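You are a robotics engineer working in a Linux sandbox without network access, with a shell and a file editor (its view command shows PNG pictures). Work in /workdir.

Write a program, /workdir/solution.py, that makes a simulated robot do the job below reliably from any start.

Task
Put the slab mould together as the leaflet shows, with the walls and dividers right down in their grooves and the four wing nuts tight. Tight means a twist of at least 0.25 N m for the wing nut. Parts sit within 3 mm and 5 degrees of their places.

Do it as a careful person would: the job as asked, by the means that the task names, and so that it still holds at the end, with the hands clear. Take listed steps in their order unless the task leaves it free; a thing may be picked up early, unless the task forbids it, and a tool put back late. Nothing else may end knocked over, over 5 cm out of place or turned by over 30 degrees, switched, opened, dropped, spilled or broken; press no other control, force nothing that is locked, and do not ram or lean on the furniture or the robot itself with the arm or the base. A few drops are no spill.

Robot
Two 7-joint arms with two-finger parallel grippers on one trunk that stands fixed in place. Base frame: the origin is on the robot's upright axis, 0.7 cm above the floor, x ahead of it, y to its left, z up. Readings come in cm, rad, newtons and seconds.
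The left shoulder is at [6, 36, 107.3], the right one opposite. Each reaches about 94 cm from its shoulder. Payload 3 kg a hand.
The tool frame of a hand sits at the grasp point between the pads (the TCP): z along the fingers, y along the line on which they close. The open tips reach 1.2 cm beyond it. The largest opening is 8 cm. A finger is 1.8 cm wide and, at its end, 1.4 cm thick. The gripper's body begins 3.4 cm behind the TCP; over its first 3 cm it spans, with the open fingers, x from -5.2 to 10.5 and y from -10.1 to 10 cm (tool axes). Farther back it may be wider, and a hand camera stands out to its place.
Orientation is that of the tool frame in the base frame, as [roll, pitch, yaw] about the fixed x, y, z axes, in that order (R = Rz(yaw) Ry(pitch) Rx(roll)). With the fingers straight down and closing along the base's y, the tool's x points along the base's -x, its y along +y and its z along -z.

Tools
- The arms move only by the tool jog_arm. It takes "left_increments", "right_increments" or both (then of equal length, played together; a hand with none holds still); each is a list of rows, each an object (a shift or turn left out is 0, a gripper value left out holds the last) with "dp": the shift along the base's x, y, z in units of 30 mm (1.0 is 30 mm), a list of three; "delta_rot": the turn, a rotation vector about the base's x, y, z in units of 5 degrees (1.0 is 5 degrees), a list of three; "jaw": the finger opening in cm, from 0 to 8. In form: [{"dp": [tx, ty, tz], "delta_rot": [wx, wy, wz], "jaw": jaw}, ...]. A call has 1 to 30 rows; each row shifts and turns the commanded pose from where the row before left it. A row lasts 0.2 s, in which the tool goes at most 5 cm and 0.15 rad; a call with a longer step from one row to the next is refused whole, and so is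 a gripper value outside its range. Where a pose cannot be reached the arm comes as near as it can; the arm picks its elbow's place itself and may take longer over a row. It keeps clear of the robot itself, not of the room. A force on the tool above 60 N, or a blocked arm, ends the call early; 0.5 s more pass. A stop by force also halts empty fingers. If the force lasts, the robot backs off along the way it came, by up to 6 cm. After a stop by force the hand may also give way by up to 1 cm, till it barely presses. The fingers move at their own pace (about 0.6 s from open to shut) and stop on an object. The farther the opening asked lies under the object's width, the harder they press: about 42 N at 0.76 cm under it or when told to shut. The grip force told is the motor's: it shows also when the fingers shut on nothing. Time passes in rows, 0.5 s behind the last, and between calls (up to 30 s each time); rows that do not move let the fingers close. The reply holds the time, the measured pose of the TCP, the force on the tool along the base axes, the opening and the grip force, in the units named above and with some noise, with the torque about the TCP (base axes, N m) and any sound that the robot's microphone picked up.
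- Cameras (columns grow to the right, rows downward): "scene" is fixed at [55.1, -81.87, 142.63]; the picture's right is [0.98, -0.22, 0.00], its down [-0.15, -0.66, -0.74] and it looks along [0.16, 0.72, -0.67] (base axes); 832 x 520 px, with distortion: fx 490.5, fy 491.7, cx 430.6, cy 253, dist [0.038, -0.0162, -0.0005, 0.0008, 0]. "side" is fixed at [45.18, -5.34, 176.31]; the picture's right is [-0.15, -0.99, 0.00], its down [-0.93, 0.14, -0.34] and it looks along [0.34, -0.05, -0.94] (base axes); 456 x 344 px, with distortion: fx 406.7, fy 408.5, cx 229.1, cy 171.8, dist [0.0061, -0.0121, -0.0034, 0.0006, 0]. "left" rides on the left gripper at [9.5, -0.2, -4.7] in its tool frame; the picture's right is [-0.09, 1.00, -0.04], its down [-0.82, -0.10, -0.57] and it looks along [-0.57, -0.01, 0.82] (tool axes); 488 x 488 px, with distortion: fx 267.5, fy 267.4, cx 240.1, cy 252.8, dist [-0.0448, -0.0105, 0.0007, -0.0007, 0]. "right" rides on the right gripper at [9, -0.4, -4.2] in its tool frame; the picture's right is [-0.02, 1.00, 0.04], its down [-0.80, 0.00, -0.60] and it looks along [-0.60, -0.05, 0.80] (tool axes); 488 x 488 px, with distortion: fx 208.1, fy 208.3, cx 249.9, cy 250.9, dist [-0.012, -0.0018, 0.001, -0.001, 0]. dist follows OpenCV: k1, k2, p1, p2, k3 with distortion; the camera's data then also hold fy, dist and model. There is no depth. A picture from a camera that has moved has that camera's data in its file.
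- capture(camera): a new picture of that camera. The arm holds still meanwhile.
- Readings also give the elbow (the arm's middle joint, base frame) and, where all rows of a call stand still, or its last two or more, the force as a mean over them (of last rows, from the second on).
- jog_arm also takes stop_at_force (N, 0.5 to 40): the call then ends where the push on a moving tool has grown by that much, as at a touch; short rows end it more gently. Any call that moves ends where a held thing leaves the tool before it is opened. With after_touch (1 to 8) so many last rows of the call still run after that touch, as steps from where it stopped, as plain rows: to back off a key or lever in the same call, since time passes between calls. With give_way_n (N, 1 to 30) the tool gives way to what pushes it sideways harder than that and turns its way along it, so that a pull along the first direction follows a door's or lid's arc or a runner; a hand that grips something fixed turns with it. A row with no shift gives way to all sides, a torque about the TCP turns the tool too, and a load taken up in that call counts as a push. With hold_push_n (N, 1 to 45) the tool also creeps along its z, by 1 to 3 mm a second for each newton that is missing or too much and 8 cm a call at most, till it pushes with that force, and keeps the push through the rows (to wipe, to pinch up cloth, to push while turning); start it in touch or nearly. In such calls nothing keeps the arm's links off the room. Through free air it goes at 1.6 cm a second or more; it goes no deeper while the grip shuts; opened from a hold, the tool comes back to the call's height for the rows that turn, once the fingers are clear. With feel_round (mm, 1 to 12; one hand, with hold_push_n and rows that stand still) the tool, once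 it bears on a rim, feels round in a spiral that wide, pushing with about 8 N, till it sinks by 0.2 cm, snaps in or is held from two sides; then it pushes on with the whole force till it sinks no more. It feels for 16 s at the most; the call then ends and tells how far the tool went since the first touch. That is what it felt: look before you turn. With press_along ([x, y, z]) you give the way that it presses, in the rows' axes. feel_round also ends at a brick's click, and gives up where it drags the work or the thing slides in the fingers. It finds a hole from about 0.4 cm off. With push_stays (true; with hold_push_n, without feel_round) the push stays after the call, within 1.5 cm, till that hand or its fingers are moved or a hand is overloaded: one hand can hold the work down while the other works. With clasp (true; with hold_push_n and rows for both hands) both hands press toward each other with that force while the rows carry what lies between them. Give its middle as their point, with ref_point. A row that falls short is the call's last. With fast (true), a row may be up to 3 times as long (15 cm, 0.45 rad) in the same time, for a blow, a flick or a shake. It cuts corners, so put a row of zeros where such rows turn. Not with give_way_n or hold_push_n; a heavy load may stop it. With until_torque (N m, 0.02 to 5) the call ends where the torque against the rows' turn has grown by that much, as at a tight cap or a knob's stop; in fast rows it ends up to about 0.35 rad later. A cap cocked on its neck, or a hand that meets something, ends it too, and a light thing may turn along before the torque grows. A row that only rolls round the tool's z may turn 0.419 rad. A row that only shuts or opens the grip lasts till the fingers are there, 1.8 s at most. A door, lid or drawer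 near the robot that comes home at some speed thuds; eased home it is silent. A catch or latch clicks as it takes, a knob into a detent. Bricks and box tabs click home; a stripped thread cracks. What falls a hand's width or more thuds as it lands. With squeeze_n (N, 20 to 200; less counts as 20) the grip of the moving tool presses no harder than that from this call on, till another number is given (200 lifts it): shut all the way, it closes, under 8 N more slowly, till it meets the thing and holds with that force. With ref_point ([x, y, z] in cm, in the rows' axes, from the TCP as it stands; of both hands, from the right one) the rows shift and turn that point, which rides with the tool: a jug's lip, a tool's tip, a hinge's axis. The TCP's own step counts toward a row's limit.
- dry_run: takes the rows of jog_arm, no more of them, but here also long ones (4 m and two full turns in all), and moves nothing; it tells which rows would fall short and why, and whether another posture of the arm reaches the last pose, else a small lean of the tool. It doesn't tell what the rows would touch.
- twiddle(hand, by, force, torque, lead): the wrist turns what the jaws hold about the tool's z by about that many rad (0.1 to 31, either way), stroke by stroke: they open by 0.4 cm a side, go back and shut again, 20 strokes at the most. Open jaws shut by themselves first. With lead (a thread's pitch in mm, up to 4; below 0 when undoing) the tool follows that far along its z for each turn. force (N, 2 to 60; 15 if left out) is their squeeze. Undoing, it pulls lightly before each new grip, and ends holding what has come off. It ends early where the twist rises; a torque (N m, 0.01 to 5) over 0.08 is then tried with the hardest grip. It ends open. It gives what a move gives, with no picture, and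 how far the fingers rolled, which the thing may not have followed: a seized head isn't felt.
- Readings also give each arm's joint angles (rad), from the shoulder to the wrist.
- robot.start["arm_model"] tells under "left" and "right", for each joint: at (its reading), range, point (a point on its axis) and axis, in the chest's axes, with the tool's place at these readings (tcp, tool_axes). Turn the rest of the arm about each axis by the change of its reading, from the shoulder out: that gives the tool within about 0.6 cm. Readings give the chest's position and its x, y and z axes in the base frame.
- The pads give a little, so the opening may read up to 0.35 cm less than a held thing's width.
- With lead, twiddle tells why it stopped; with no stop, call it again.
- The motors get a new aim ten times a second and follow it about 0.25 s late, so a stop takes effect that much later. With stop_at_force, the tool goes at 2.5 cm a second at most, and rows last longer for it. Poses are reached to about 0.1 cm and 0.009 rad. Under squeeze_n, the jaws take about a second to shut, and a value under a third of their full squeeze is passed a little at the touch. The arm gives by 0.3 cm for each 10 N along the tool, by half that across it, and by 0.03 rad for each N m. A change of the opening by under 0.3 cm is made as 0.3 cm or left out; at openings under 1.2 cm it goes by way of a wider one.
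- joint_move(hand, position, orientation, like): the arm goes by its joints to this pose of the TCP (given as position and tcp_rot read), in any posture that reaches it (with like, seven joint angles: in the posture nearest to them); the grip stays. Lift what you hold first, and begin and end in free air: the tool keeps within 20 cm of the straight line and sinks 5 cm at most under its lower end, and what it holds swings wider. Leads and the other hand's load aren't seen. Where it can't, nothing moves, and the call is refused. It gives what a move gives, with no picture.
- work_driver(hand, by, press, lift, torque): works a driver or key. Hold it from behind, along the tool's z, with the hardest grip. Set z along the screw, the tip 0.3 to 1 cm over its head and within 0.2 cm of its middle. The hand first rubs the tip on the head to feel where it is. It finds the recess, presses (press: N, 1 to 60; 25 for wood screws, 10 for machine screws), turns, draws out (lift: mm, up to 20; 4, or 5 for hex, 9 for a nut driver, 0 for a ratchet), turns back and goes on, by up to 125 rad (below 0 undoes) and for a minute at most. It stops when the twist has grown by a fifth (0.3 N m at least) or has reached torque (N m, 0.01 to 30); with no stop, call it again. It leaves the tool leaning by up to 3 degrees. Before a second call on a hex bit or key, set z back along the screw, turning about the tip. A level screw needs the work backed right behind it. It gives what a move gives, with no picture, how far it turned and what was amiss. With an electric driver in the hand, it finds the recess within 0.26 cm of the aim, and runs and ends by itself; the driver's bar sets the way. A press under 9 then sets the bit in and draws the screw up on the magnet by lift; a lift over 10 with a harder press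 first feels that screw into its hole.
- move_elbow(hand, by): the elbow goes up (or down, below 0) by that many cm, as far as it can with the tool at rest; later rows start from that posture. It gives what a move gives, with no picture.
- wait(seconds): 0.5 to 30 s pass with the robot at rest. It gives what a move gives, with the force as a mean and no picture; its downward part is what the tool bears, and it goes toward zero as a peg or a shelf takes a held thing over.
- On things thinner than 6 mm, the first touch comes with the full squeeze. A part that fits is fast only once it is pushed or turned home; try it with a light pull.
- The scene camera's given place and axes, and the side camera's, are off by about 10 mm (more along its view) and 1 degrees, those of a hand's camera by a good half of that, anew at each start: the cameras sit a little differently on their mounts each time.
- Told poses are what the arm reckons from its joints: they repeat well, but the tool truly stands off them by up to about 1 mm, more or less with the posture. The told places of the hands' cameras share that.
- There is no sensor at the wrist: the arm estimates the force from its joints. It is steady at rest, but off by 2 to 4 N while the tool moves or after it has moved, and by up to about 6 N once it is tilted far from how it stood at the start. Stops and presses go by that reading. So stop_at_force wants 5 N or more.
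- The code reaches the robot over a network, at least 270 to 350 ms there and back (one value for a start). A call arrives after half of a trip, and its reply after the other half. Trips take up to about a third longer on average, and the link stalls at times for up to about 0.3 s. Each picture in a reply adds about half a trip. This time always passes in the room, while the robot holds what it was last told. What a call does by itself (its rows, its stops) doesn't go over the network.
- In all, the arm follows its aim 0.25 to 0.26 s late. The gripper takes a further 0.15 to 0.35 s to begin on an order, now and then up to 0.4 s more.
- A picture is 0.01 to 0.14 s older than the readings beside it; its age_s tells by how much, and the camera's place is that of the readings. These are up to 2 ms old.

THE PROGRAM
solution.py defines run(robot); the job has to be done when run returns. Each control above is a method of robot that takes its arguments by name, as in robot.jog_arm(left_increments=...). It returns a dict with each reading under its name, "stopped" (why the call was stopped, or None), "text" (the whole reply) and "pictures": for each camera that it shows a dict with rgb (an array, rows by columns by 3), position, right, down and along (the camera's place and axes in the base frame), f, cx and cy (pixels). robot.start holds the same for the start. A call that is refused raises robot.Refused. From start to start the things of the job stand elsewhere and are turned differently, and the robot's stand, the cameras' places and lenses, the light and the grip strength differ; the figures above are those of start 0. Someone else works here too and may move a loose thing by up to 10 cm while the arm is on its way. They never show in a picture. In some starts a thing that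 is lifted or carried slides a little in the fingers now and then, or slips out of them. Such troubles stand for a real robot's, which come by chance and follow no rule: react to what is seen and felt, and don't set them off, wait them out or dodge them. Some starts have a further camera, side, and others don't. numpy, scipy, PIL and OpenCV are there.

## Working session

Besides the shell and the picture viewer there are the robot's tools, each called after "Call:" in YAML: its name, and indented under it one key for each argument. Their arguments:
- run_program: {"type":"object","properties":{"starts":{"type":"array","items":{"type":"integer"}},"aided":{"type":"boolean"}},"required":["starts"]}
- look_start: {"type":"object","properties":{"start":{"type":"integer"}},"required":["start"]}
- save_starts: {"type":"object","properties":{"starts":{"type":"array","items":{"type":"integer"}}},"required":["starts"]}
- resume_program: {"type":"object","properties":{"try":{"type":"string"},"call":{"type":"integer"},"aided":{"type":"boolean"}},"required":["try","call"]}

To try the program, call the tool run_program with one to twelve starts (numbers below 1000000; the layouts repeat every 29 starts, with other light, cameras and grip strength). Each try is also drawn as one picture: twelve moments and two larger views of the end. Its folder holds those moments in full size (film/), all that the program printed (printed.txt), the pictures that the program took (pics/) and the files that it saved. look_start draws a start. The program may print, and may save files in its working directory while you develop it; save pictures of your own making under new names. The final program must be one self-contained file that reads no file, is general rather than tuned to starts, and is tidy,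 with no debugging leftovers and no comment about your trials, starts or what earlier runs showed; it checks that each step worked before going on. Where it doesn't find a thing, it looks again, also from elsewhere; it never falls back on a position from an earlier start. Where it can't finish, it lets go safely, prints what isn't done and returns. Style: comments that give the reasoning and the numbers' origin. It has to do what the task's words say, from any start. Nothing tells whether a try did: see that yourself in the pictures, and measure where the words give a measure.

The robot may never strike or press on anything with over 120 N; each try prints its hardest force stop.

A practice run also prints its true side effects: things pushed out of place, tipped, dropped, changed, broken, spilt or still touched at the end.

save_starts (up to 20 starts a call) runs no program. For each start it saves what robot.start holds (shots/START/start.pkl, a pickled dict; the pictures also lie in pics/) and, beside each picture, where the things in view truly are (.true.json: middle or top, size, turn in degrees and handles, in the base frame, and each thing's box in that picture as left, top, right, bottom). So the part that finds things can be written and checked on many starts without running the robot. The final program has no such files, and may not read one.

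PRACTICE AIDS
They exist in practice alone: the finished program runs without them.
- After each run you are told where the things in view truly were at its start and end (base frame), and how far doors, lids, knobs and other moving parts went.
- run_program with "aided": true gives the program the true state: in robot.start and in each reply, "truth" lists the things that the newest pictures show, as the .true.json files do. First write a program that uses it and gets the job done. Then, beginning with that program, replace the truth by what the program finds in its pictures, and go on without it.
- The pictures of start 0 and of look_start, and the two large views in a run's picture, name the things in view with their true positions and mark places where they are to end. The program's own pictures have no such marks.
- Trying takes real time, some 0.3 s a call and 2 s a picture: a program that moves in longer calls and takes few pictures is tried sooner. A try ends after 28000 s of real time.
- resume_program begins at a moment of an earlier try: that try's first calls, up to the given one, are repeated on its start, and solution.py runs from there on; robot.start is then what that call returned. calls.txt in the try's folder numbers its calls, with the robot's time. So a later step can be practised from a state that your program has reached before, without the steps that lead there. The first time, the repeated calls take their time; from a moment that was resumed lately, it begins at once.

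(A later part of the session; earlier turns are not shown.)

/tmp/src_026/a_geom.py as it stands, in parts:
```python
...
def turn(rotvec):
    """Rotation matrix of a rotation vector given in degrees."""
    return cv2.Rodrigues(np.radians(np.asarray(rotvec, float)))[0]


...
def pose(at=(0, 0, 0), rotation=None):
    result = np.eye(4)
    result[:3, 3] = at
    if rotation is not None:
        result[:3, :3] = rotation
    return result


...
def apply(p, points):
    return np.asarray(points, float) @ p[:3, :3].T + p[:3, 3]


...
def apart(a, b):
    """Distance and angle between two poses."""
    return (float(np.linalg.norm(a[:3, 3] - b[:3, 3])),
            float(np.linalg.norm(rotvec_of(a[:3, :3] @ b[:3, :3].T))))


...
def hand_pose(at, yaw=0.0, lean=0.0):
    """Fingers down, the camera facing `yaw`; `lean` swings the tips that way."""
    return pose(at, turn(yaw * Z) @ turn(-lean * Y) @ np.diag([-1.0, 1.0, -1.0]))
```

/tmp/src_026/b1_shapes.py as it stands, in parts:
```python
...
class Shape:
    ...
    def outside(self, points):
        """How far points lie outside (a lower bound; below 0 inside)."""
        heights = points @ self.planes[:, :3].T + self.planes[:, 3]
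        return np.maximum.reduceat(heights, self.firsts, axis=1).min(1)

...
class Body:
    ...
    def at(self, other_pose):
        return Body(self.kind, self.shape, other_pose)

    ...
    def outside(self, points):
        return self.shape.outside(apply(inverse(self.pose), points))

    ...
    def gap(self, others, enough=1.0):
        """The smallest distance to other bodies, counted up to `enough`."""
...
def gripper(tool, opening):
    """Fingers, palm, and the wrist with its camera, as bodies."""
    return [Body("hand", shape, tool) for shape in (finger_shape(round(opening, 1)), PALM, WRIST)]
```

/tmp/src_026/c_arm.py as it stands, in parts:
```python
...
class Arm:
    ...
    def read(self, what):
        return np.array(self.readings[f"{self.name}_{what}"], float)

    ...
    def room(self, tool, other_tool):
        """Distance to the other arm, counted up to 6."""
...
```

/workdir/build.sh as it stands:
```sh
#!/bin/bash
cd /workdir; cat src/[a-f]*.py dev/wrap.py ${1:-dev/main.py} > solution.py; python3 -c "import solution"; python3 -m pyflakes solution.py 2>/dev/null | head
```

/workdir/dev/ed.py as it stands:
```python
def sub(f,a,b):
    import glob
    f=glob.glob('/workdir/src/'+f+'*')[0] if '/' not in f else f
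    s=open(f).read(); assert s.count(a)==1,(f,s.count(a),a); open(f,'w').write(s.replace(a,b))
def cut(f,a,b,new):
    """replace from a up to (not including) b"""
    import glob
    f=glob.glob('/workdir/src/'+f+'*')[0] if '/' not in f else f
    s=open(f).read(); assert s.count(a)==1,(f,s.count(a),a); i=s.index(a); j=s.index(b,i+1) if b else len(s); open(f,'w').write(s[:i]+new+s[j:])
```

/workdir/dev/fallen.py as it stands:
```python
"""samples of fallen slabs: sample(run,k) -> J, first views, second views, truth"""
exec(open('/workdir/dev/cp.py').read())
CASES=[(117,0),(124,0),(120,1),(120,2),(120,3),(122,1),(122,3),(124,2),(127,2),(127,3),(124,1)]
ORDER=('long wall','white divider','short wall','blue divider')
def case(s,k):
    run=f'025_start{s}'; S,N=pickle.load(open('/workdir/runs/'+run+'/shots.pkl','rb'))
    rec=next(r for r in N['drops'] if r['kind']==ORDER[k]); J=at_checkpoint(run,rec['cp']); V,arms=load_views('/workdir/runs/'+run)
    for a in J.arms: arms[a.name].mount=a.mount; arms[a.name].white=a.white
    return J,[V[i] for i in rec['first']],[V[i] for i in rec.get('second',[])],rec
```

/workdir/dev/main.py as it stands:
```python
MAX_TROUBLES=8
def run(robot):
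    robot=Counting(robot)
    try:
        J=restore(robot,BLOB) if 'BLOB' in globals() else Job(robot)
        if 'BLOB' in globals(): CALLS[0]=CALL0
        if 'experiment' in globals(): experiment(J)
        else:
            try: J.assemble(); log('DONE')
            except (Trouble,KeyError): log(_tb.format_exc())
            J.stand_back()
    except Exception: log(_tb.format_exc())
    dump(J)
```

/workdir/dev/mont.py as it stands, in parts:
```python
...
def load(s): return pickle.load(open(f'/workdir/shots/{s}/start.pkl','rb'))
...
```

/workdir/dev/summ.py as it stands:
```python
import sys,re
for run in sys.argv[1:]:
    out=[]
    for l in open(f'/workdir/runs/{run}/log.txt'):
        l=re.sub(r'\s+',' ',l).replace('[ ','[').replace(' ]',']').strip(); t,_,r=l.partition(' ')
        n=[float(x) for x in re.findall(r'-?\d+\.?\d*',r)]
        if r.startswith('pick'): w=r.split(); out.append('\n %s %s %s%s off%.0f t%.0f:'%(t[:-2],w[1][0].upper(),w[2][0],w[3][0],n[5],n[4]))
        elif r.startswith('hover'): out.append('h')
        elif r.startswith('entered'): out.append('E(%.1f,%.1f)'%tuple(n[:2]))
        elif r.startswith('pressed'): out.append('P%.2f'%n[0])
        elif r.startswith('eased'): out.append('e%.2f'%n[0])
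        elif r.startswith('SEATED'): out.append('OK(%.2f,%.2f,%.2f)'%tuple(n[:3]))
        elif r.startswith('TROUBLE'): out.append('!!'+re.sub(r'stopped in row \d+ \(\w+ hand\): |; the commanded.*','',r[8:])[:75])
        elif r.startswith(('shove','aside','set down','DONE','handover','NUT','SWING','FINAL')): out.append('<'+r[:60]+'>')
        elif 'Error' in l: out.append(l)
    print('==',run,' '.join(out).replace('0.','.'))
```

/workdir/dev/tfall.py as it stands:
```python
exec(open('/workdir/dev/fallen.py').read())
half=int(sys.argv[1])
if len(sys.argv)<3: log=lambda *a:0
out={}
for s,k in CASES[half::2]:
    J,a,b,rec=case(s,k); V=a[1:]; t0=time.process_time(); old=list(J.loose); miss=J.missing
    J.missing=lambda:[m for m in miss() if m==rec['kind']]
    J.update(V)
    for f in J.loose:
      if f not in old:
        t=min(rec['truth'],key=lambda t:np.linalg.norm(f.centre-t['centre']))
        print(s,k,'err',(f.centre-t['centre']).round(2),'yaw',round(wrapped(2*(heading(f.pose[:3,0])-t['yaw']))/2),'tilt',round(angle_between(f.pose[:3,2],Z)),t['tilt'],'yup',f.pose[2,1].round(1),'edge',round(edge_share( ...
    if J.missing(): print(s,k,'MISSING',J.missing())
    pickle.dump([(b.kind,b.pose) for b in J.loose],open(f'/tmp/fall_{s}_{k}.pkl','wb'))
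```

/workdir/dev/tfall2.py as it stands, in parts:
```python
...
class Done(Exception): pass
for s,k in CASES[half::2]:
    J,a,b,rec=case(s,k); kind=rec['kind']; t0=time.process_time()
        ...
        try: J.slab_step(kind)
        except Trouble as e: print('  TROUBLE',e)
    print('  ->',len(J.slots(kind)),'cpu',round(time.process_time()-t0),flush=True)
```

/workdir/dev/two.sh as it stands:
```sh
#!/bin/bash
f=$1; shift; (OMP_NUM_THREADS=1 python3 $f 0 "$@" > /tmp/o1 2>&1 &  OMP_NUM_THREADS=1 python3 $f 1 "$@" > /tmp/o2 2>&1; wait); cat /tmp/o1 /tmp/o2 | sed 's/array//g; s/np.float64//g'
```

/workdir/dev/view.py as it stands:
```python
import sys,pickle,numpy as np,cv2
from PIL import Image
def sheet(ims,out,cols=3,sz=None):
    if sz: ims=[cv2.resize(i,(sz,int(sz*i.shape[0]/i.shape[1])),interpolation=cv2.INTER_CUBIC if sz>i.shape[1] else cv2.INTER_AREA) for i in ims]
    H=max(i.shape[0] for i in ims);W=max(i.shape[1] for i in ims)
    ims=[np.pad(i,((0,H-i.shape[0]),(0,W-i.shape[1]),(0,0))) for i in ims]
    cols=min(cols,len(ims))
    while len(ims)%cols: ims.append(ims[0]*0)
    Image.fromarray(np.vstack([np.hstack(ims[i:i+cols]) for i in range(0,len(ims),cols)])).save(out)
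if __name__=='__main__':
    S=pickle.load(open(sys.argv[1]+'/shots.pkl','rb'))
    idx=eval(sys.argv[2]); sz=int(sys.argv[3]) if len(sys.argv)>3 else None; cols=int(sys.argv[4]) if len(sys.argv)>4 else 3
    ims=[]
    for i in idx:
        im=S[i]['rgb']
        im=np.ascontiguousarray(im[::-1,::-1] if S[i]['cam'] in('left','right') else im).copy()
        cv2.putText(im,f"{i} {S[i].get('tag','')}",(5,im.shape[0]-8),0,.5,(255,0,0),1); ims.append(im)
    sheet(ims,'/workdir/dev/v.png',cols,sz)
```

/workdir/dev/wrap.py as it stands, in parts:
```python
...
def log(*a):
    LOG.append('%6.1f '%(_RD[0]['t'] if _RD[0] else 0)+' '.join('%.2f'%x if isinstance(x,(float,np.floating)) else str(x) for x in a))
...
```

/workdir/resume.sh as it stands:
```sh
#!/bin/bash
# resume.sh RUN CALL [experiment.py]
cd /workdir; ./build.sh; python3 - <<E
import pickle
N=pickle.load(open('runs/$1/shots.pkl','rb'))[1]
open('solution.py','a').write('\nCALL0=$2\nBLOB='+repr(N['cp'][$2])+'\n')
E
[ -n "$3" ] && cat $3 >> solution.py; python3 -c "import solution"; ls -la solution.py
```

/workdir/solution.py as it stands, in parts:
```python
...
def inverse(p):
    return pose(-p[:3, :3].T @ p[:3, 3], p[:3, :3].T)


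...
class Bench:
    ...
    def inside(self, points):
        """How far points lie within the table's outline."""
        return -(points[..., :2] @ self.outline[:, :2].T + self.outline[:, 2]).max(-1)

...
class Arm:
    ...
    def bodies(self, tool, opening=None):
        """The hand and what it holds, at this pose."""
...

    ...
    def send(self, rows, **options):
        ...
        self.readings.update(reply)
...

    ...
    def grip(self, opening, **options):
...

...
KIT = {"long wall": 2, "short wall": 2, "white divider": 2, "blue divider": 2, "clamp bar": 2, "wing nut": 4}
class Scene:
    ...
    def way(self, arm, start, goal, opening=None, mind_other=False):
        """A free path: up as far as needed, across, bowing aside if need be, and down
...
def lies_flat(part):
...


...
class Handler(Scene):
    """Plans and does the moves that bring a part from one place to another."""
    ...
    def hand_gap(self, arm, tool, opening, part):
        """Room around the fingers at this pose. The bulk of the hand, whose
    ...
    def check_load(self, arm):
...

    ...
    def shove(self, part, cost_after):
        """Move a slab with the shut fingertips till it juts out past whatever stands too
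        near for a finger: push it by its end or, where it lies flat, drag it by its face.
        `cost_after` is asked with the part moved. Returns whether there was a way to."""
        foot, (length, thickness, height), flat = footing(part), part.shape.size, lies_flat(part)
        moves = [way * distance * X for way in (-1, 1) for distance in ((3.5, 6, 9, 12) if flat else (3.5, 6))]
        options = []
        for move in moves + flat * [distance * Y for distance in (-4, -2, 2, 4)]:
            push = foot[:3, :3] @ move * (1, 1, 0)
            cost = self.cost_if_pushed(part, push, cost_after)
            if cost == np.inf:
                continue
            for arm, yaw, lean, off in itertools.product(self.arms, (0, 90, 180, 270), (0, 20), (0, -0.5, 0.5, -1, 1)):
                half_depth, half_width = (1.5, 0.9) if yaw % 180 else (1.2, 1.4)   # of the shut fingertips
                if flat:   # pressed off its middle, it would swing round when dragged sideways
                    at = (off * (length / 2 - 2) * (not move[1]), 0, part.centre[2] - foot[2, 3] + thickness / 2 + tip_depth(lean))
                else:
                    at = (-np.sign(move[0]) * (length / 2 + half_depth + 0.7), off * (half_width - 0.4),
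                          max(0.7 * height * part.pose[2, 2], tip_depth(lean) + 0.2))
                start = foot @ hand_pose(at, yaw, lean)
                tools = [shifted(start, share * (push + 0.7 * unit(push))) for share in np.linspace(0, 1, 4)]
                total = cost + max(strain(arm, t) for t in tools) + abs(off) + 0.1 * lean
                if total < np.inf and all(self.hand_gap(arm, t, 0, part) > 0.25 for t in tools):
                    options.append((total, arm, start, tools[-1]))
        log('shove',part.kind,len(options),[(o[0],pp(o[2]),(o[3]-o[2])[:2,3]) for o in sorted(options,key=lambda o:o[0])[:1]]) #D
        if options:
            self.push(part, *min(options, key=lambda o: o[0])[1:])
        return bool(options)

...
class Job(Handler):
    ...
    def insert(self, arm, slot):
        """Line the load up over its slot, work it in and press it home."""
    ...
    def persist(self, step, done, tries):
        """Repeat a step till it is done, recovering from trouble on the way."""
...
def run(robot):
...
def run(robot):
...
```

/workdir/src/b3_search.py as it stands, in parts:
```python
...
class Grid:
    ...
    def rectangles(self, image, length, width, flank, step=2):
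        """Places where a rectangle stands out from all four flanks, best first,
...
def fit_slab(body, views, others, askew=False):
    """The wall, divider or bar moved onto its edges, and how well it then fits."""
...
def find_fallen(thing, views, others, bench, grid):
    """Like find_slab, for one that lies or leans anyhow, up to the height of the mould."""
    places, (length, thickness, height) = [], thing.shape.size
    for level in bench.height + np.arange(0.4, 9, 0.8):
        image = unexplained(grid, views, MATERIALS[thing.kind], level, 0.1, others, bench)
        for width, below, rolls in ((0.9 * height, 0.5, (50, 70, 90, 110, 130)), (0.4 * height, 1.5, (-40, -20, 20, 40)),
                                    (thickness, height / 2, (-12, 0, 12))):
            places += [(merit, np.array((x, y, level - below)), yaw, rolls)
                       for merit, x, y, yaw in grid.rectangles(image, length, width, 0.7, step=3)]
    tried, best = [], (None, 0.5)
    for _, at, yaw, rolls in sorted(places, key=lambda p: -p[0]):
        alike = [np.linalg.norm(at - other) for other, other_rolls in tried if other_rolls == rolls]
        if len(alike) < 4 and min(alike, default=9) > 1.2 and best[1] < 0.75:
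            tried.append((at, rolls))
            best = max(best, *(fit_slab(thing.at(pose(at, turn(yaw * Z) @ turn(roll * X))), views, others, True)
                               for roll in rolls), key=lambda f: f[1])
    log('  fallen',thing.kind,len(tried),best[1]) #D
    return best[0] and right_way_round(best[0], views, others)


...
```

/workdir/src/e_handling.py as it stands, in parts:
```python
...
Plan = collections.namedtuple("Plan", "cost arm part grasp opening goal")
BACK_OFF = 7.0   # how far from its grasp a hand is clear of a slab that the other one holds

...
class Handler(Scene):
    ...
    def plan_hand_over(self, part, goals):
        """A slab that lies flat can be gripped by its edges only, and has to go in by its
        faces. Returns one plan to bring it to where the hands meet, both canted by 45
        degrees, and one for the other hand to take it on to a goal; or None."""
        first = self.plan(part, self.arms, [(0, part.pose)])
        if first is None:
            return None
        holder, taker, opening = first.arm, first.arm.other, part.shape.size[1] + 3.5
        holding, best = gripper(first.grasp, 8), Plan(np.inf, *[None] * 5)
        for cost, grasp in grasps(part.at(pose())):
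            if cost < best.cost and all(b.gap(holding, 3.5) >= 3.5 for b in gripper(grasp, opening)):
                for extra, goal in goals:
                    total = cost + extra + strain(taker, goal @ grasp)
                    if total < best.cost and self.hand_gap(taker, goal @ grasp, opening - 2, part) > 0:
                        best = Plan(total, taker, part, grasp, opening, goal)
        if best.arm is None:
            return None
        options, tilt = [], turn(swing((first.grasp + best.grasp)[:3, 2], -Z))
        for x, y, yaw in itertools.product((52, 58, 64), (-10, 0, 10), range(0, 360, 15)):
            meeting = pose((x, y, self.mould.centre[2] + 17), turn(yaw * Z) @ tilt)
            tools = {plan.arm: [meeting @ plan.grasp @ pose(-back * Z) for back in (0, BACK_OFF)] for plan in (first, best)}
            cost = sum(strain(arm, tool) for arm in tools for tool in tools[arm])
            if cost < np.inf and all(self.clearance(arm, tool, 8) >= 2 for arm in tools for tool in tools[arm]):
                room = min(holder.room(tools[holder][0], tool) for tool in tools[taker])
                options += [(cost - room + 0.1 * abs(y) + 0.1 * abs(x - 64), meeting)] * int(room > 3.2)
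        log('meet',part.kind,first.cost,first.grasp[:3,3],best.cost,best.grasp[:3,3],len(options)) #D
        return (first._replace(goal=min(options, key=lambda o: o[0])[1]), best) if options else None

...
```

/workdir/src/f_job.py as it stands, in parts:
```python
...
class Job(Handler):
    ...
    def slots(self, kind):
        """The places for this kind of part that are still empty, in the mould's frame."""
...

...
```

```bash
cd /workdir && python3 - <<'EOF'
exec(open('dev/ed.py').read())
sub('e_','b.gap(holding, 3.5) >= 3.5','b.gap(holding, 2) >= 2')
sub('e_','room = min(holder.room(tools[holder][0], tool) for tool in tools[taker])','room = holder.room(tools[holder][0], tools[taker][1])')
sub('dev/tfall2.py',"except Trouble as e: print('  TROUBLE',e)","except Trouble as e:\n            print('  TROUBLE',e)\n            if len(J.slots(kind))==1 or i>2: break")
EOF
dev/two.sh dev/tfall2.py | grep -v ^plans | cut -c1-170
```

```text
== 117 0 long wall []
  pick left [0.  0.  1.4] 1.7 [0. 0. 1.] [76.1 24.3 79.6] y-7 tilt0
meet long wall 1.72 [4.832 0.774 0.018] 3.18 [-3.624  0.     2.34 ] 39
  pick left [4.8 0.8 0. ] 1.7 [-0.  1.  0.] [71.3 29.1 78.2] y-7 tilt0
  hand over [68.5  1.8 94.5] y-165 tilt44 [60.9 -2.5 95.6] y15 tilt44 True True
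  -> 0 cpu 3
== 120 1 white divider []
  pick right [0.  0.  1.1] 1.7 [0. 0. 1.] [ 71.  -22.8  79.1] y14 tilt0
shove white divider 3 [((28.52323681058723), '[ 72.  -11.8  76.6] y89 tilt0', ([-12.699,   0.145]))]
shove white divider 0 []
meet white divider 16.52 [ 9.945  1.417 -0.02 ] 0.00 [0.    0.    1.127] 42
  pick left [ 9.9  1.4 -0. ] 16.5 [ 0.  1. -0.] [ 50.1 -11.6  76.5] y-1 tilt20
  hand over [70.6  6.8 97.4] y-155 tilt45 [64.3 -0.7 94.9] y39 tilt45 True True
  -> 0 cpu 44
== 120 3 blue divider []
  pick right [0.  0.  1.1] 1.7 [0. 0. 1.] [ 72.4 -27.6  79.1] y-2 tilt0
  TROUBLE found no way to stand the blue divider up
  -> 1 cpu 1
== 122 3 blue divider []
  pick right [0.  0.  1.1] 3.6 [0. 0. 1.] [ 79.4 -31.9  77.7] y17 tilt0
  pick right [-0.  -0.   1.1] 2.5 [ 0.  -0.7  0.8] [ 77.1 -26.9  77. ] y24 tilt42
  -> 0 cpu 2
== 127 2 short wall []
  pick left [0.  0.  1.4] 2.3 [0. 0. 1.] [83.1 25.8 79.7] y8 tilt0
  TROUBLE no short wall is to be seen
  -> 1 cpu 1
== 124 1 white divider []
  pick right [-1.2  0.   1.1] 4.1 [-0.   0.1  1. ] [ 76.3 -18.2  78.1] y-3 tilt4
  pick right [0. 0. 2.] 2.7 [0. 0. 1.] [ 74.2 -13.5  78.8] y8 tilt0
  -> 0 cpu 3
== 124 0 long wall []
  pick left [0.  0.  1.5] 1.7 [0. 0. 1.] [73.6 42.1 78.6] y7 tilt0
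meet long wall 1.72 [4.869 0.715 0.031] 8.26 [-7.304  0.     2.359] 20
  pick left [4.9 0.7 0. ] 1.7 [0. 1. 0.] [67.  45.6 77.2] y7 tilt0
  hand over [68.9  0.7 93. ] y-177 tilt44 [57.  -2.  95.6] y176 tilt44 True True
  -> 0 cpu 3
== 120 2 short wall []
  pick left [0.  0.  1.5] 3.3 [0. 0. 1.] [86.4 29.4 79.6] y170 tilt10
meet short wall 6.56 [7.095 0.916 0.228] 1.98 [-2.838  0.     1.46 ] 0
  TROUBLE found no way to stand the short wall up
  -> 1 cpu 4
== 122 1 white divider []
  pick right [0.  0.  1.1] 1.7 [0. 0. 1.] [ 77.  -25.5  77.5] y18 tilt0
shove white divider 29 [((12.47028206221406), '[ 74.6 -19.   76.7] y-74 tilt1', ([-9.328, -2.655]))]
meet white divider 2.81 [-8.775 -0.414  0.146] 0.50 [1.254 0.    1.146] 0
  TROUBLE found no way to stand the white divider up
  -> 1 cpu 13
== 124 2 short wall []
  pick left [-0.   0.   1.5] 1.7 [0. 0. 1.] [79.9 37.6 78.6] y7 tilt0
meet short wall 5.09 [-4.256  0.669  0.041] 4.61 [5.674 0.    1.459] 0
  TROUBLE found no way to stand the short wall up
  -> 1 cpu 3
== 127 3 blue divider []
  pick right [0.  0.  1.1] 2.9 [0. 0. 1.] [ 79.6 -32.6  79.2] y-12 tilt0
  pick right [0.  0.  1.1] 1.7 [0. 0. 1.] [ 81.5 -23.9  79. ] y-19 tilt0
  -> 0 cpu 1
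```

```bash
cd /workdir && python3 - <<'EOF'
exec(open('dev/ed.py').read())
sub('e_','''                options += [(cost - room''','''                NOTES.setdefault('rooms',[]).append(round(float(room),1)) #D
                options += [(cost - room''')
sub('e_',"best.grasp[:3,3],len(options)) #D","best.grasp[:3,3],len(options),first.grasp[0,:3],best.grasp[0,:3],sorted(NOTES.pop('rooms',[]))[-3:]) #D")
EOF
sed -i 's/^for s,k in CASES\[half::2\]:/for s,k in (eval(sys.argv[2]) if len(sys.argv)>2 else CASES)[half::2]:/' dev/tfall2.py; dev/two.sh dev/tfall2.py '[(120,2),(122,1),(124,2)]' | grep -v ^plans | cut -c1-200
```

```text
== 120 2 short wall []
  pick left [0.  0.  1.5] 3.3 [0. 0. 1.] [86.4 29.4 79.6] y170 tilt10
meet short wall 6.56 [7.095 0.916 0.228] 1.98 [-2.838  0.     1.46 ] 0 [ 1. -0. -0.] [-1.  0.  0.] [0.8, 0.8, 0.8]
  TROUBLE found no way to stand the short wall up
  -> 1 cpu 4
== 124 2 short wall []
  pick left [-0.   0.   1.5] 1.7 [0. 0. 1.] [79.9 37.6 78.6] y7 tilt0
meet short wall 5.09 [-4.256  0.669  0.041] 4.61 [5.674 0.    1.459] 0 [-1.  0.  0.] [ 1. -0.  0.] [2.6, 2.6, 2.6]
  TROUBLE found no way to stand the short wall up
  -> 1 cpu 3
== 122 1 white divider []
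  pick right [0.  0.  1.1] 1.7 [0. 0. 1.] [ 77.  -25.5  77.5] y18 tilt0
shove white divider 29 [((12.47028206221406), '[ 74.6 -19.   76.7] y-74 tilt1', ([-9.328, -2.655]))]
meet white divider 2.81 [-8.775 -0.414  0.146] 0.50 [1.254 0.    1.146] 0 [-1. -0. -0.] [ 1. -0.  0.] [0.9, 0.9, 0.9]
  TROUBLE found no way to stand the white divider up
  -> 1 cpu 14
```

```bash
cd /workdir && cat > /tmp/t1.py <<'EOF'
exec(open('/workdir/dev/off.py').read())
g=pose(rotation=turn(-90*X))@hand_pose((7.1,0,.9),180); t=hand_pose((-2.8,0,8.46),0)
print(g); print([[round(float(a.gap([b],6)),1) for a in gripper(g,8)] for b in gripper(t,8)])
for A,B in ((g,t),(t,g)): print([b.outside(apply(B,np.outer((-17,-24),Z)))-7 for b in gripper(A,8)])
EOF
python3 /tmp/t1.py; grep -n "room = holder" -B4 src/e_handling.py
```

```text
[[ 1.  -0.   0.   7.1]
 [-0.  -0.  -1.   0.9]
 [ 0.   1.  -0.   0. ]
 [ 0.   0.   0.   1. ]]
[[6.0, 5.7, 5.6], [6.0, 2.8, 6.0], [6.0, 6.0, 6.0]]
[array([11.86, 18.86]), array([ 8.26, 15.26]), array([15.229, 21.696])]
[array([ 5.697, 12.694]), array([4.86, 7.7 ]), array([ 9.3  , 14.712])]
364-            meeting = pose((x, y, self.mould.centre[2] + 17), turn(yaw * Z) @ tilt)
365-            tools = {plan.arm: [meeting @ plan.grasp @ pose(-back * Z) for back in (0, BACK_OFF)] for plan in (first, best)}
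366-            cost = sum(strain(arm, tool) for arm in tools for tool in tools[arm])
367-            if cost < np.inf and all(self.clearance(arm, tool, 8) >= 2 for arm in tools for tool in tools[arm]):
368:                room = holder.room(tools[holder][0], tools[taker][1])
```

```bash
cd /workdir && sed -i 's/^BACK_OFF = 7.0 /BACK_OFF = 12.0/' src/e_handling.py && dev/two.sh dev/tfall2.py '[(120,2),(122,1),(124,2),(117,0)]' | grep -v ^plans | cut -c1-200; sed -i 's/^for s,k in CASES\[half::2\]:/for s,k in (eval(sys.argv[2]) if len(sys.argv)>2 else CASES)[half::2]:/' dev/tfall.py; python3 dev/tfall.py 0 '[(127,2)]'
```

```text
== 120 2 short wall []
  pick left [0.  0.  1.5] 3.3 [0. 0. 1.] [86.4 29.4 79.6] y170 tilt10
meet short wall 6.56 [7.095 0.916 0.228] 1.98 [-2.838  0.     1.46 ] 40 [ 1. -0. -0.] [-1.  0.  0.] [5.2, 5.2, 5.2]
  pick left [7.1 0.9 0.2] 6.6 [0.  1.  0.2] [77.2 22.  76.9] y-10 tilt0
  hand over [69.9  4.1 94.8] y-150 tilt38 [62.  -2.2 95.2] y30 tilt38 True True
  -> 0 cpu 4
== 124 2 short wall []
  pick left [-0.   0.   1.5] 1.7 [0. 0. 1.] [79.9 37.6 78.6] y7 tilt0
meet short wall 5.09 [-4.256  0.669  0.041] 4.61 [5.674 0.    1.459] 38 [-1.  0.  0.] [ 1. -0.  0.] [5.6, 5.6, 5.6]
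  pick left [-4.3  0.7  0. ] 5.1 [0.  1.  0.1] [82.1 25.5 75.1] y-176 tilt0
  hand over [60.   1.5 93.5] y-15 tilt43 [69.2 -2.4 94.1] y165 tilt43 True True
  -> 0 cpu 3
== 122 1 white divider []
  pick right [0.  0.  1.1] 1.7 [0. 0. 1.] [ 77.  -25.5  77.5] y18 tilt0
shove white divider 29 [((12.47028206221406), '[ 74.6 -19.   76.7] y-74 tilt1', ([-9.328, -2.655]))]
meet white divider 2.81 [-8.775 -0.414  0.146] 0.50 [1.254 0.    1.146] 43 [-1. -0. -0.] [ 1. -0.  0.] [3.7, 3.7, 3.7]
  pick right [-8.8 -0.4  0.1] 2.8 [-0.  -0.9  0.3] [ 57.5 -23.9  75.7] y16 tilt1
  hand over [55.6 -2.5 93. ] y15 tilt35 [65.   1.  93.6] y-165 tilt35 True True
  -> 0 cpu 13
== 117 0 long wall []
  pick left [0.  0.  1.4] 1.7 [0. 0. 1.] [76.1 24.3 79.6] y-7 tilt0
meet long wall 1.72 [4.832 0.774 0.018] 3.18 [-3.624  0.     2.34 ] 34 [ 1. -0. -0.] [-1.  0.  0.] [5.3, 5.3, 5.3]
  pick left [4.8 0.8 0. ] 1.7 [-0.  1.  0.] [71.3 29.1 78.2] y-7 tilt0
  hand over [68.5  1.8 94.5] y-165 tilt44 [60.9 -2.5 95.6] y15 tilt44 True True
  -> 0 cpu 2
update [('long wa', 1.0), ('short w', 0.94), ('white d', 9.0), ('blue di', 9.0), ('blue di', 9.0), ('clamp b', 9.0), ('clamp b', 9.0), ('wing nu', 1.0), ('wing nu', 1.0), ('wing nu', 1.0), ('wing nu', 1.0), ('long wa', 1.0), ('white d', 9.0)]
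  fallen short wall 12 0.50
  found short wall None
127 2 MISSING ['short wall']
```

```bash
cd /workdir && python3 - <<'EOF'
exec(open('dev/ed.py').read())
cut('b3_','        for width, below, rolls in','''    log('  fallen''','''        # What shows at a level is its whole face, a band of its face, or its upper edge.
        for width, above, rolls in ((0.9 * height, 0, range(50, 131, 20)), (0.4 * height, height / 4, (-40, -20, 20, 40)),
                                    (thickness, height / 2, range(-24, 25, 12))):
            places += [(merit, pose((x, y, level - 0.3), turn(yaw * Z)), above, rolls)
                       for merit, x, y, yaw in grid.rectangles(image, length, width, 0.7, step=3)]
    tried, best = [], (None, 0.5)
    for _, place, above, rolls in sorted(places, key=lambda p: -p[0]):
        alike = [apart(place, other)[0] for other, other_rolls in tried if other_rolls == rolls]
        if len(alike) < 5 and min(alike, default=9) > 1.0 and best[1] < 0.75:
            tried.append((place, rolls))
            guesses = [place @ pose(rotation=turn(roll * X)) @ pose(-above * Z) for roll in rolls]
            best = max(best, *(fit_slab(thing.at(guess), views, others, True) for guess in guesses), key=lambda f: f[1])
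''')
EOF
sed -i 's/^if len(sys.argv)<3: log=/if len(sys.argv)<4: log=/' dev/tfall.py; dev/two.sh dev/tfall.py
```

```text
117 0 err [0.01 0.12 0.01] yaw 0 tilt 88 90 yup 1.0 edge 0.83 cpu 3
120 1 err [0.03 0.06 0.05] yaw 0 tilt 93 90 yup 1.0 edge 0.9 cpu 6
120 3 err [0.01 0.11 0.03] yaw 0 tilt 80 86 yup -1.0 edge 0.77 cpu 4
122 3 err [-0.05  0.16  0.11] yaw 0 tilt 0 0 yup 0.0 edge 0.9 cpu 6
122 3 err [-0.07  0.18  0.08] yaw 0 tilt 41 42 yup -0.7 edge 0.76 cpu 6
127 2 err [ 0.04  0.11 -0.03] yaw 0 tilt 20 21 yup -0.3 edge 0.8 cpu 9
124 1 err [ 0.   -0.38  0.03] yaw 0 tilt 4 6 yup 0.1 edge 0.8 cpu 4
124 0 err [ 0.02 -0.03  0.01] yaw 0 tilt 87 90 yup 1.0 edge 0.86 cpu 3
120 2 err [-0.01 -0.05  0.07] yaw 0 tilt 76 102 yup 1.0 edge 0.82 cpu 3
122 1 err [-0.26  0.5   0.  ] yaw 0 tilt 0 9 yup 0.0 edge 0.38 cpu 12
122 1 err [0.1  0.27 0.15] yaw 0 tilt 70 72 yup -0.9 edge 0.83 cpu 12
124 2 err [-0.01  0.01 -0.01] yaw 0 tilt 87 90 yup 1.0 edge 0.82 cpu 3
127 3 err [ 0.29  0.43 -0.8 ] yaw 0 tilt 0 5 yup 0.0 edge 0.48 cpu 1
```

```bash
cd /workdir && python3 - <<'EOF'
exec(open('dev/ed.py').read())
sub('e_',"""                NOTES.setdefault('rooms',[]).append(round(float(room),1)) #D
""","")
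sub('e_',",first.grasp[0,:3],best.grasp[0,:3],sorted(NOTES.pop('rooms',[]))[-3:]) #D",") #D")
sub('e_','''                if total < np.inf and all(self.hand_gap(arm, t, 0, part) > 0.25 for t in tools):''','''                if (total < np.inf and (not flat or self.bench.inside(tools[-1][:3, 3]) > 1.5)
                        and all(self.hand_gap(arm, t, 0, part) > 0.25 for t in tools)):''')
import pickle
for s in (117,120,122,124,127): print(s,[(r['kind'],r['cp']) for r in pickle.load(open(f'runs/025_start{s}/shots.pkl','rb'))[1]['drops']])
EOF
cat > dev/x7.py <<'EOF'
def experiment(J):
    J.persist(J.pull_base, lambda: J.base_in_reach, 10)
    for kind in list(KIT)[:UPTO]: J.persist(functools.partial(J.slab_step, kind), lambda: not J.slots(kind), 14)
EOF
./resume.sh 025_start117 $(python3 -c "
import pickle; print(pickle.load(open('runs/025_start117/shots.pkl','rb'))[1]['drops'][0]['cp'])") dev/x7.py; echo 'UPTO=1' >> solution.py
```

```text
117 [('long wall', 70), ('white divider', 101), ('short wall', 131), ('blue divider', 161)]
120 [('long wall', 75), ('white divider', 105), ('short wall', 135), ('blue divider', 164)]
122 [('long wall', 71), ('white divider', 101), ('short wall', 132), ('blue divider', 163)]
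124 [('long wall', 71), ('white divider', 102), ('short wall', 133)]
127 [('long wall', 71), ('white divider', 100), ('short wall', 129), ('blue divider', 158)]
-rw-r--r-- 1 agent agent 256235 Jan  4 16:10 solution.py
```

Call:
resume_program:
  try: "025_start117"
  call: 70
  aided: true

```text
start 117: the program ran to its end; ended at 527 s after 122 calls; force stops 0; side effects: none; picture: runs/027_start117/film.png
truly, at the start (base frame, cm): slab mould base middle [73.9, -12.9, 79.2], turned 0.0 degrees; long mould wall middle [76.7, 29.0, 78.1], turned 173.0 degrees; short mould wall middle [81.1, 18.5, 78.1], turned 173.0 degrees; long white divider middle [70.3, -29.8, 77.8], turned 179.0 degrees; short blue divider middle [68.6, -38.6, 77.8], turned -173.0 degrees; clamp bar middle [70.0, -45.4, 76.1], turned 179.0 degrees; long mould wall middle [76.2, 24.3, 78.1], turned 173.0 degrees; short mould wall middle [80.6, 13.8, 78.1], turned -7.0 degrees; long white divider middle [68.1, -33.9, 77.8], turned 164.0 degrees; short blue divider middle [70.1, -41.7, 77.8], turned 179.0 degrees; clamp bar middle [70.0, -49.6, 76.1], turned 179.0 degrees; wing nut middle [68.8, 19.1, 76.5], turned 9.0 degrees; wing nut middle [68.7, 13.6, 76.5], turned 156.0 degrees; wing nut middle [62.1, 19.1, 76.2], turned -25.0 degrees; wing nut middle [62.4, 14.9, 76.5], turned -179.0 degrees; wall board middle [75.8, 21.5, 75.8], turned -97.0 degrees
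truly, at the end (base frame, cm): slab mould base middle [64.8, -3.0, 79.2], turned 0.0 degrees; long mould wall middle [64.9, 4.8, 79.0], turned -180.0 degrees; short mould wall middle [81.1, 18.5, 78.1], turned 173.0 degrees; long white divider middle [70.3, -29.8, 77.8], turned 179.0 degrees; short blue divider middle [68.6, -38.6, 77.8], turned -173.0 degrees; clamp bar middle [70.0, -45.4, 76.1], turned 179.0 degrees; long mould wall middle [64.8, -10.8, 79.0], turned 0.0 degrees; short mould wall middle [80.6, 13.8, 78.1], turned -7.0 degrees; long white divider middle [68.1, -33.9, 77.8], turned 164.0 degrees; short blue divider middle [70.1, -41.7, 77.8], turned 179.0 degrees; clamp bar middle [70.0, -49.6, 76.1], turned 179.0 degrees; wing nut middle [68.8, 19.1, 76.5], turned 9.0 degrees; wing nut middle [68.7, 13.6, 76.5], turned 156.0 degrees; wing nut middle [62.3, 19.0, 76.2], turned -25.0 degrees; wing nut middle [62.4, 14.9, 76.5], turned -179.0 degrees; wall board middle [75.8, 21.5, 75.8], turned -97.0 degrees
```

```bash
cd /workdir && grep -v "update\|mould \[\|in hand\|elbow" runs/027_start117/log.txt | cut -c1-190 | sed 's/array//g; s/np.float64//g'
```

```text
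   0.0 CHECKPOINT 70 pull_base cpu 0
   0.0 pull [ 73.87 -12.89] -> [64.87 -2.89] spin 0.00 cost 0.40 beyond -1.05 inside 12.83 []
 229.4 pulled None [([ 2.7, -1.2,  1.4]), ([-0.3,  0.3,  0.2])]
 250.5 CHECKPOINT 90 ('long wall',) cpu 3
 332.5 board [29.5 24. ] [0.29, 0.32, 0.38, 0.44] [ 70.23 -39.25  74.8 ] -91.08
 332.5 board [20.3 30.1] [0.35, 0.44, 0.3, 0.29] [75.86 21.55 74.78] -97.11
 332.5   fallen long wall 1 0.81
 332.5   found long wall (([76.19, 28.56, 77.07]), 173, ([0.  , 0.99, 0.17]))
 332.5 plans [(0, (1.7)), (1, (1.7))]
 367.6 slab fit [ 0.   -0.04 -0.21] 0.84 0.79 [0. 0. 1.] cut 0.82
 367.6 plans [(0, (1.7)), (1, (1.7))]
 367.6 pick left long wall [76.1 24.4 79.4] y-7 tilt0 off [0.   0.   1.44] open 2.53 cost 1.71
 374.7   there 1.00 opening 2.52
 379.6   left 0.04 grip 1.12 span 1.13 dz 0.03 [-0.2 -0.2  1.2]
 379.6 vantage [ 64.3 -28.4  92.1] y90 tilt44 0.04
 393.7   hover error [-0.07 -0.04  7.6 ] [ 0.09 -0.26 -0.06]
 399.3   hover error [ 0.02  0.03 -0.05] [-0.32  0.02 -0.24]
 408.7   entered [0.58 0.59] off [0.03 0.01] [ 0.32  0.03 -0.03] [ 1.7 -0.4 -0.5]
 413.0   STOP left stopped in row 3 (left hand): the force on the tool changed by as much as was asked; the commanded pose now lies on the row's line [ 1.  -1.4  0. ] 
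 413.0   pressed -0.07 [ 1.  -1.4  0. ]
 416.4   SEATED long wall [-0.01  0.01  0.02] [ 0.   -0.33  0.08]
 416.4 CHECKPOINT 152 ('long wall',) cpu 35
 416.4 plans []
 434.2 slab fit [ 0.09  0.33 -0.02] 0.64 0.92 [-0.    1.    0.03] cut 0.32
 434.2 meet long wall 1.72 [4.83 0.77 0.02] 3.17 [-3.62  0.    2.34] 35
 441.6 pick left long wall [71.3 29.1 78.1] y-7 tilt0 off [4.83 0.77 0.02] open 6.71 cost 1.72
 447.0   there 1.00 opening 6.70
 451.8   left -0.01 grip 5.24 span 5.31 dz -0.02 [0.7 0.4 1. ]
 477.9 handover [68.5  1.8 94.6] y-165 tilt44 [60.9 -2.5 95.7] y15 tilt45 (0.0597687054541252, 0.6206437694351978) 1.09 5.24 [ 3.9 -1.5 -0.7]
 482.2 vantage [56.  20.5 92.2] y-60 tilt44 0.03
 502.8   hover error [-0.2   0.05  7.72] [0.32 0.32 0.17]
 508.4   hover error [ 0.05  0.03 -0.01] [-0.26 -0.09  0.14]
 518.0   entered [0.62 0.45] off [ 0.11 -0.01] [-0.21 -0.38 -0.24] [ 3.5 -1.1 -1.4]
 522.6   STOP right stopped in row 3 (right hand): the force on the tool changed by as much as was asked; the commanded pose now lies on the row's lin [ 0.3 -1.  -1.3] 
 522.6   pressed 0.02 [ 0.3 -1.  -1.3]
 525.4   SEATED long wall [-0.01  0.    0.1 ] [-0.   -0.11  0.01]
```

```bash
cd /workdir && cat > dev/x8.py <<'EOF'
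# practice only: let go of some slabs on the way
MAX_TROUBLES=14
_carry=Handler.carry; _DR={}
def _c(J,arm,goal):
    kind=arm.load.kind
    if 'rnd' not in _DR: _DR['rnd']=np.random.default_rng(int(J.bench.height*1000))
    rnd=_DR['rnd']
    if kind!='wing nut' and kind not in _DR and not lies_flat(arm.bodies(arm.pose)[-1]) and rnd.random()<.35:
        path=J.way(arm,arm.pose,goal@inverse(arm.load.pose),None,True)
        if path:
            _DR[kind]=1; arm.aim=arm.pose; d=rnd.uniform(.5,9)
            k=next((i for i,p in enumerate(path) if np.linalg.norm((p-path[0])[:2,3])>d),len(path)-1)
            rows=arm.rows(path[:30]); rows[max(2,k-1)]['jaw']=arm.opening+1.2
            log('INJECT',kind,k,round(d,1)); arm.send(rows); arm.aim=arm.pose; arm.grip(0); J.check_load(arm)
    _carry(J,arm,goal)
Handler.carry=_c
EOF
cat > dev/smoke.py <<'EOF'
import sys,pickle,os; sys.path.insert(0,'/workdir'); os.chdir('/tmp'); import solution as S
class R:
    start=pickle.load(open('/workdir/shots/1/start.pkl','rb'))
    class Refused(Exception): pass
    def jog_arm(s,**k): raise SystemExit('smoke ok')
S.run(R()); print('SMOKE FAILED',S.LOG)
EOF
sed -i "s/'handover'/'handover','INJECT','fallen','meet'/" dev/summ.py
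./build.sh; cat dev/x8.py >> solution.py; python3 dev/smoke.py; rm -rf /tmp/src_028; cp -r src /tmp/src_028
```

```text
smoke ok
```

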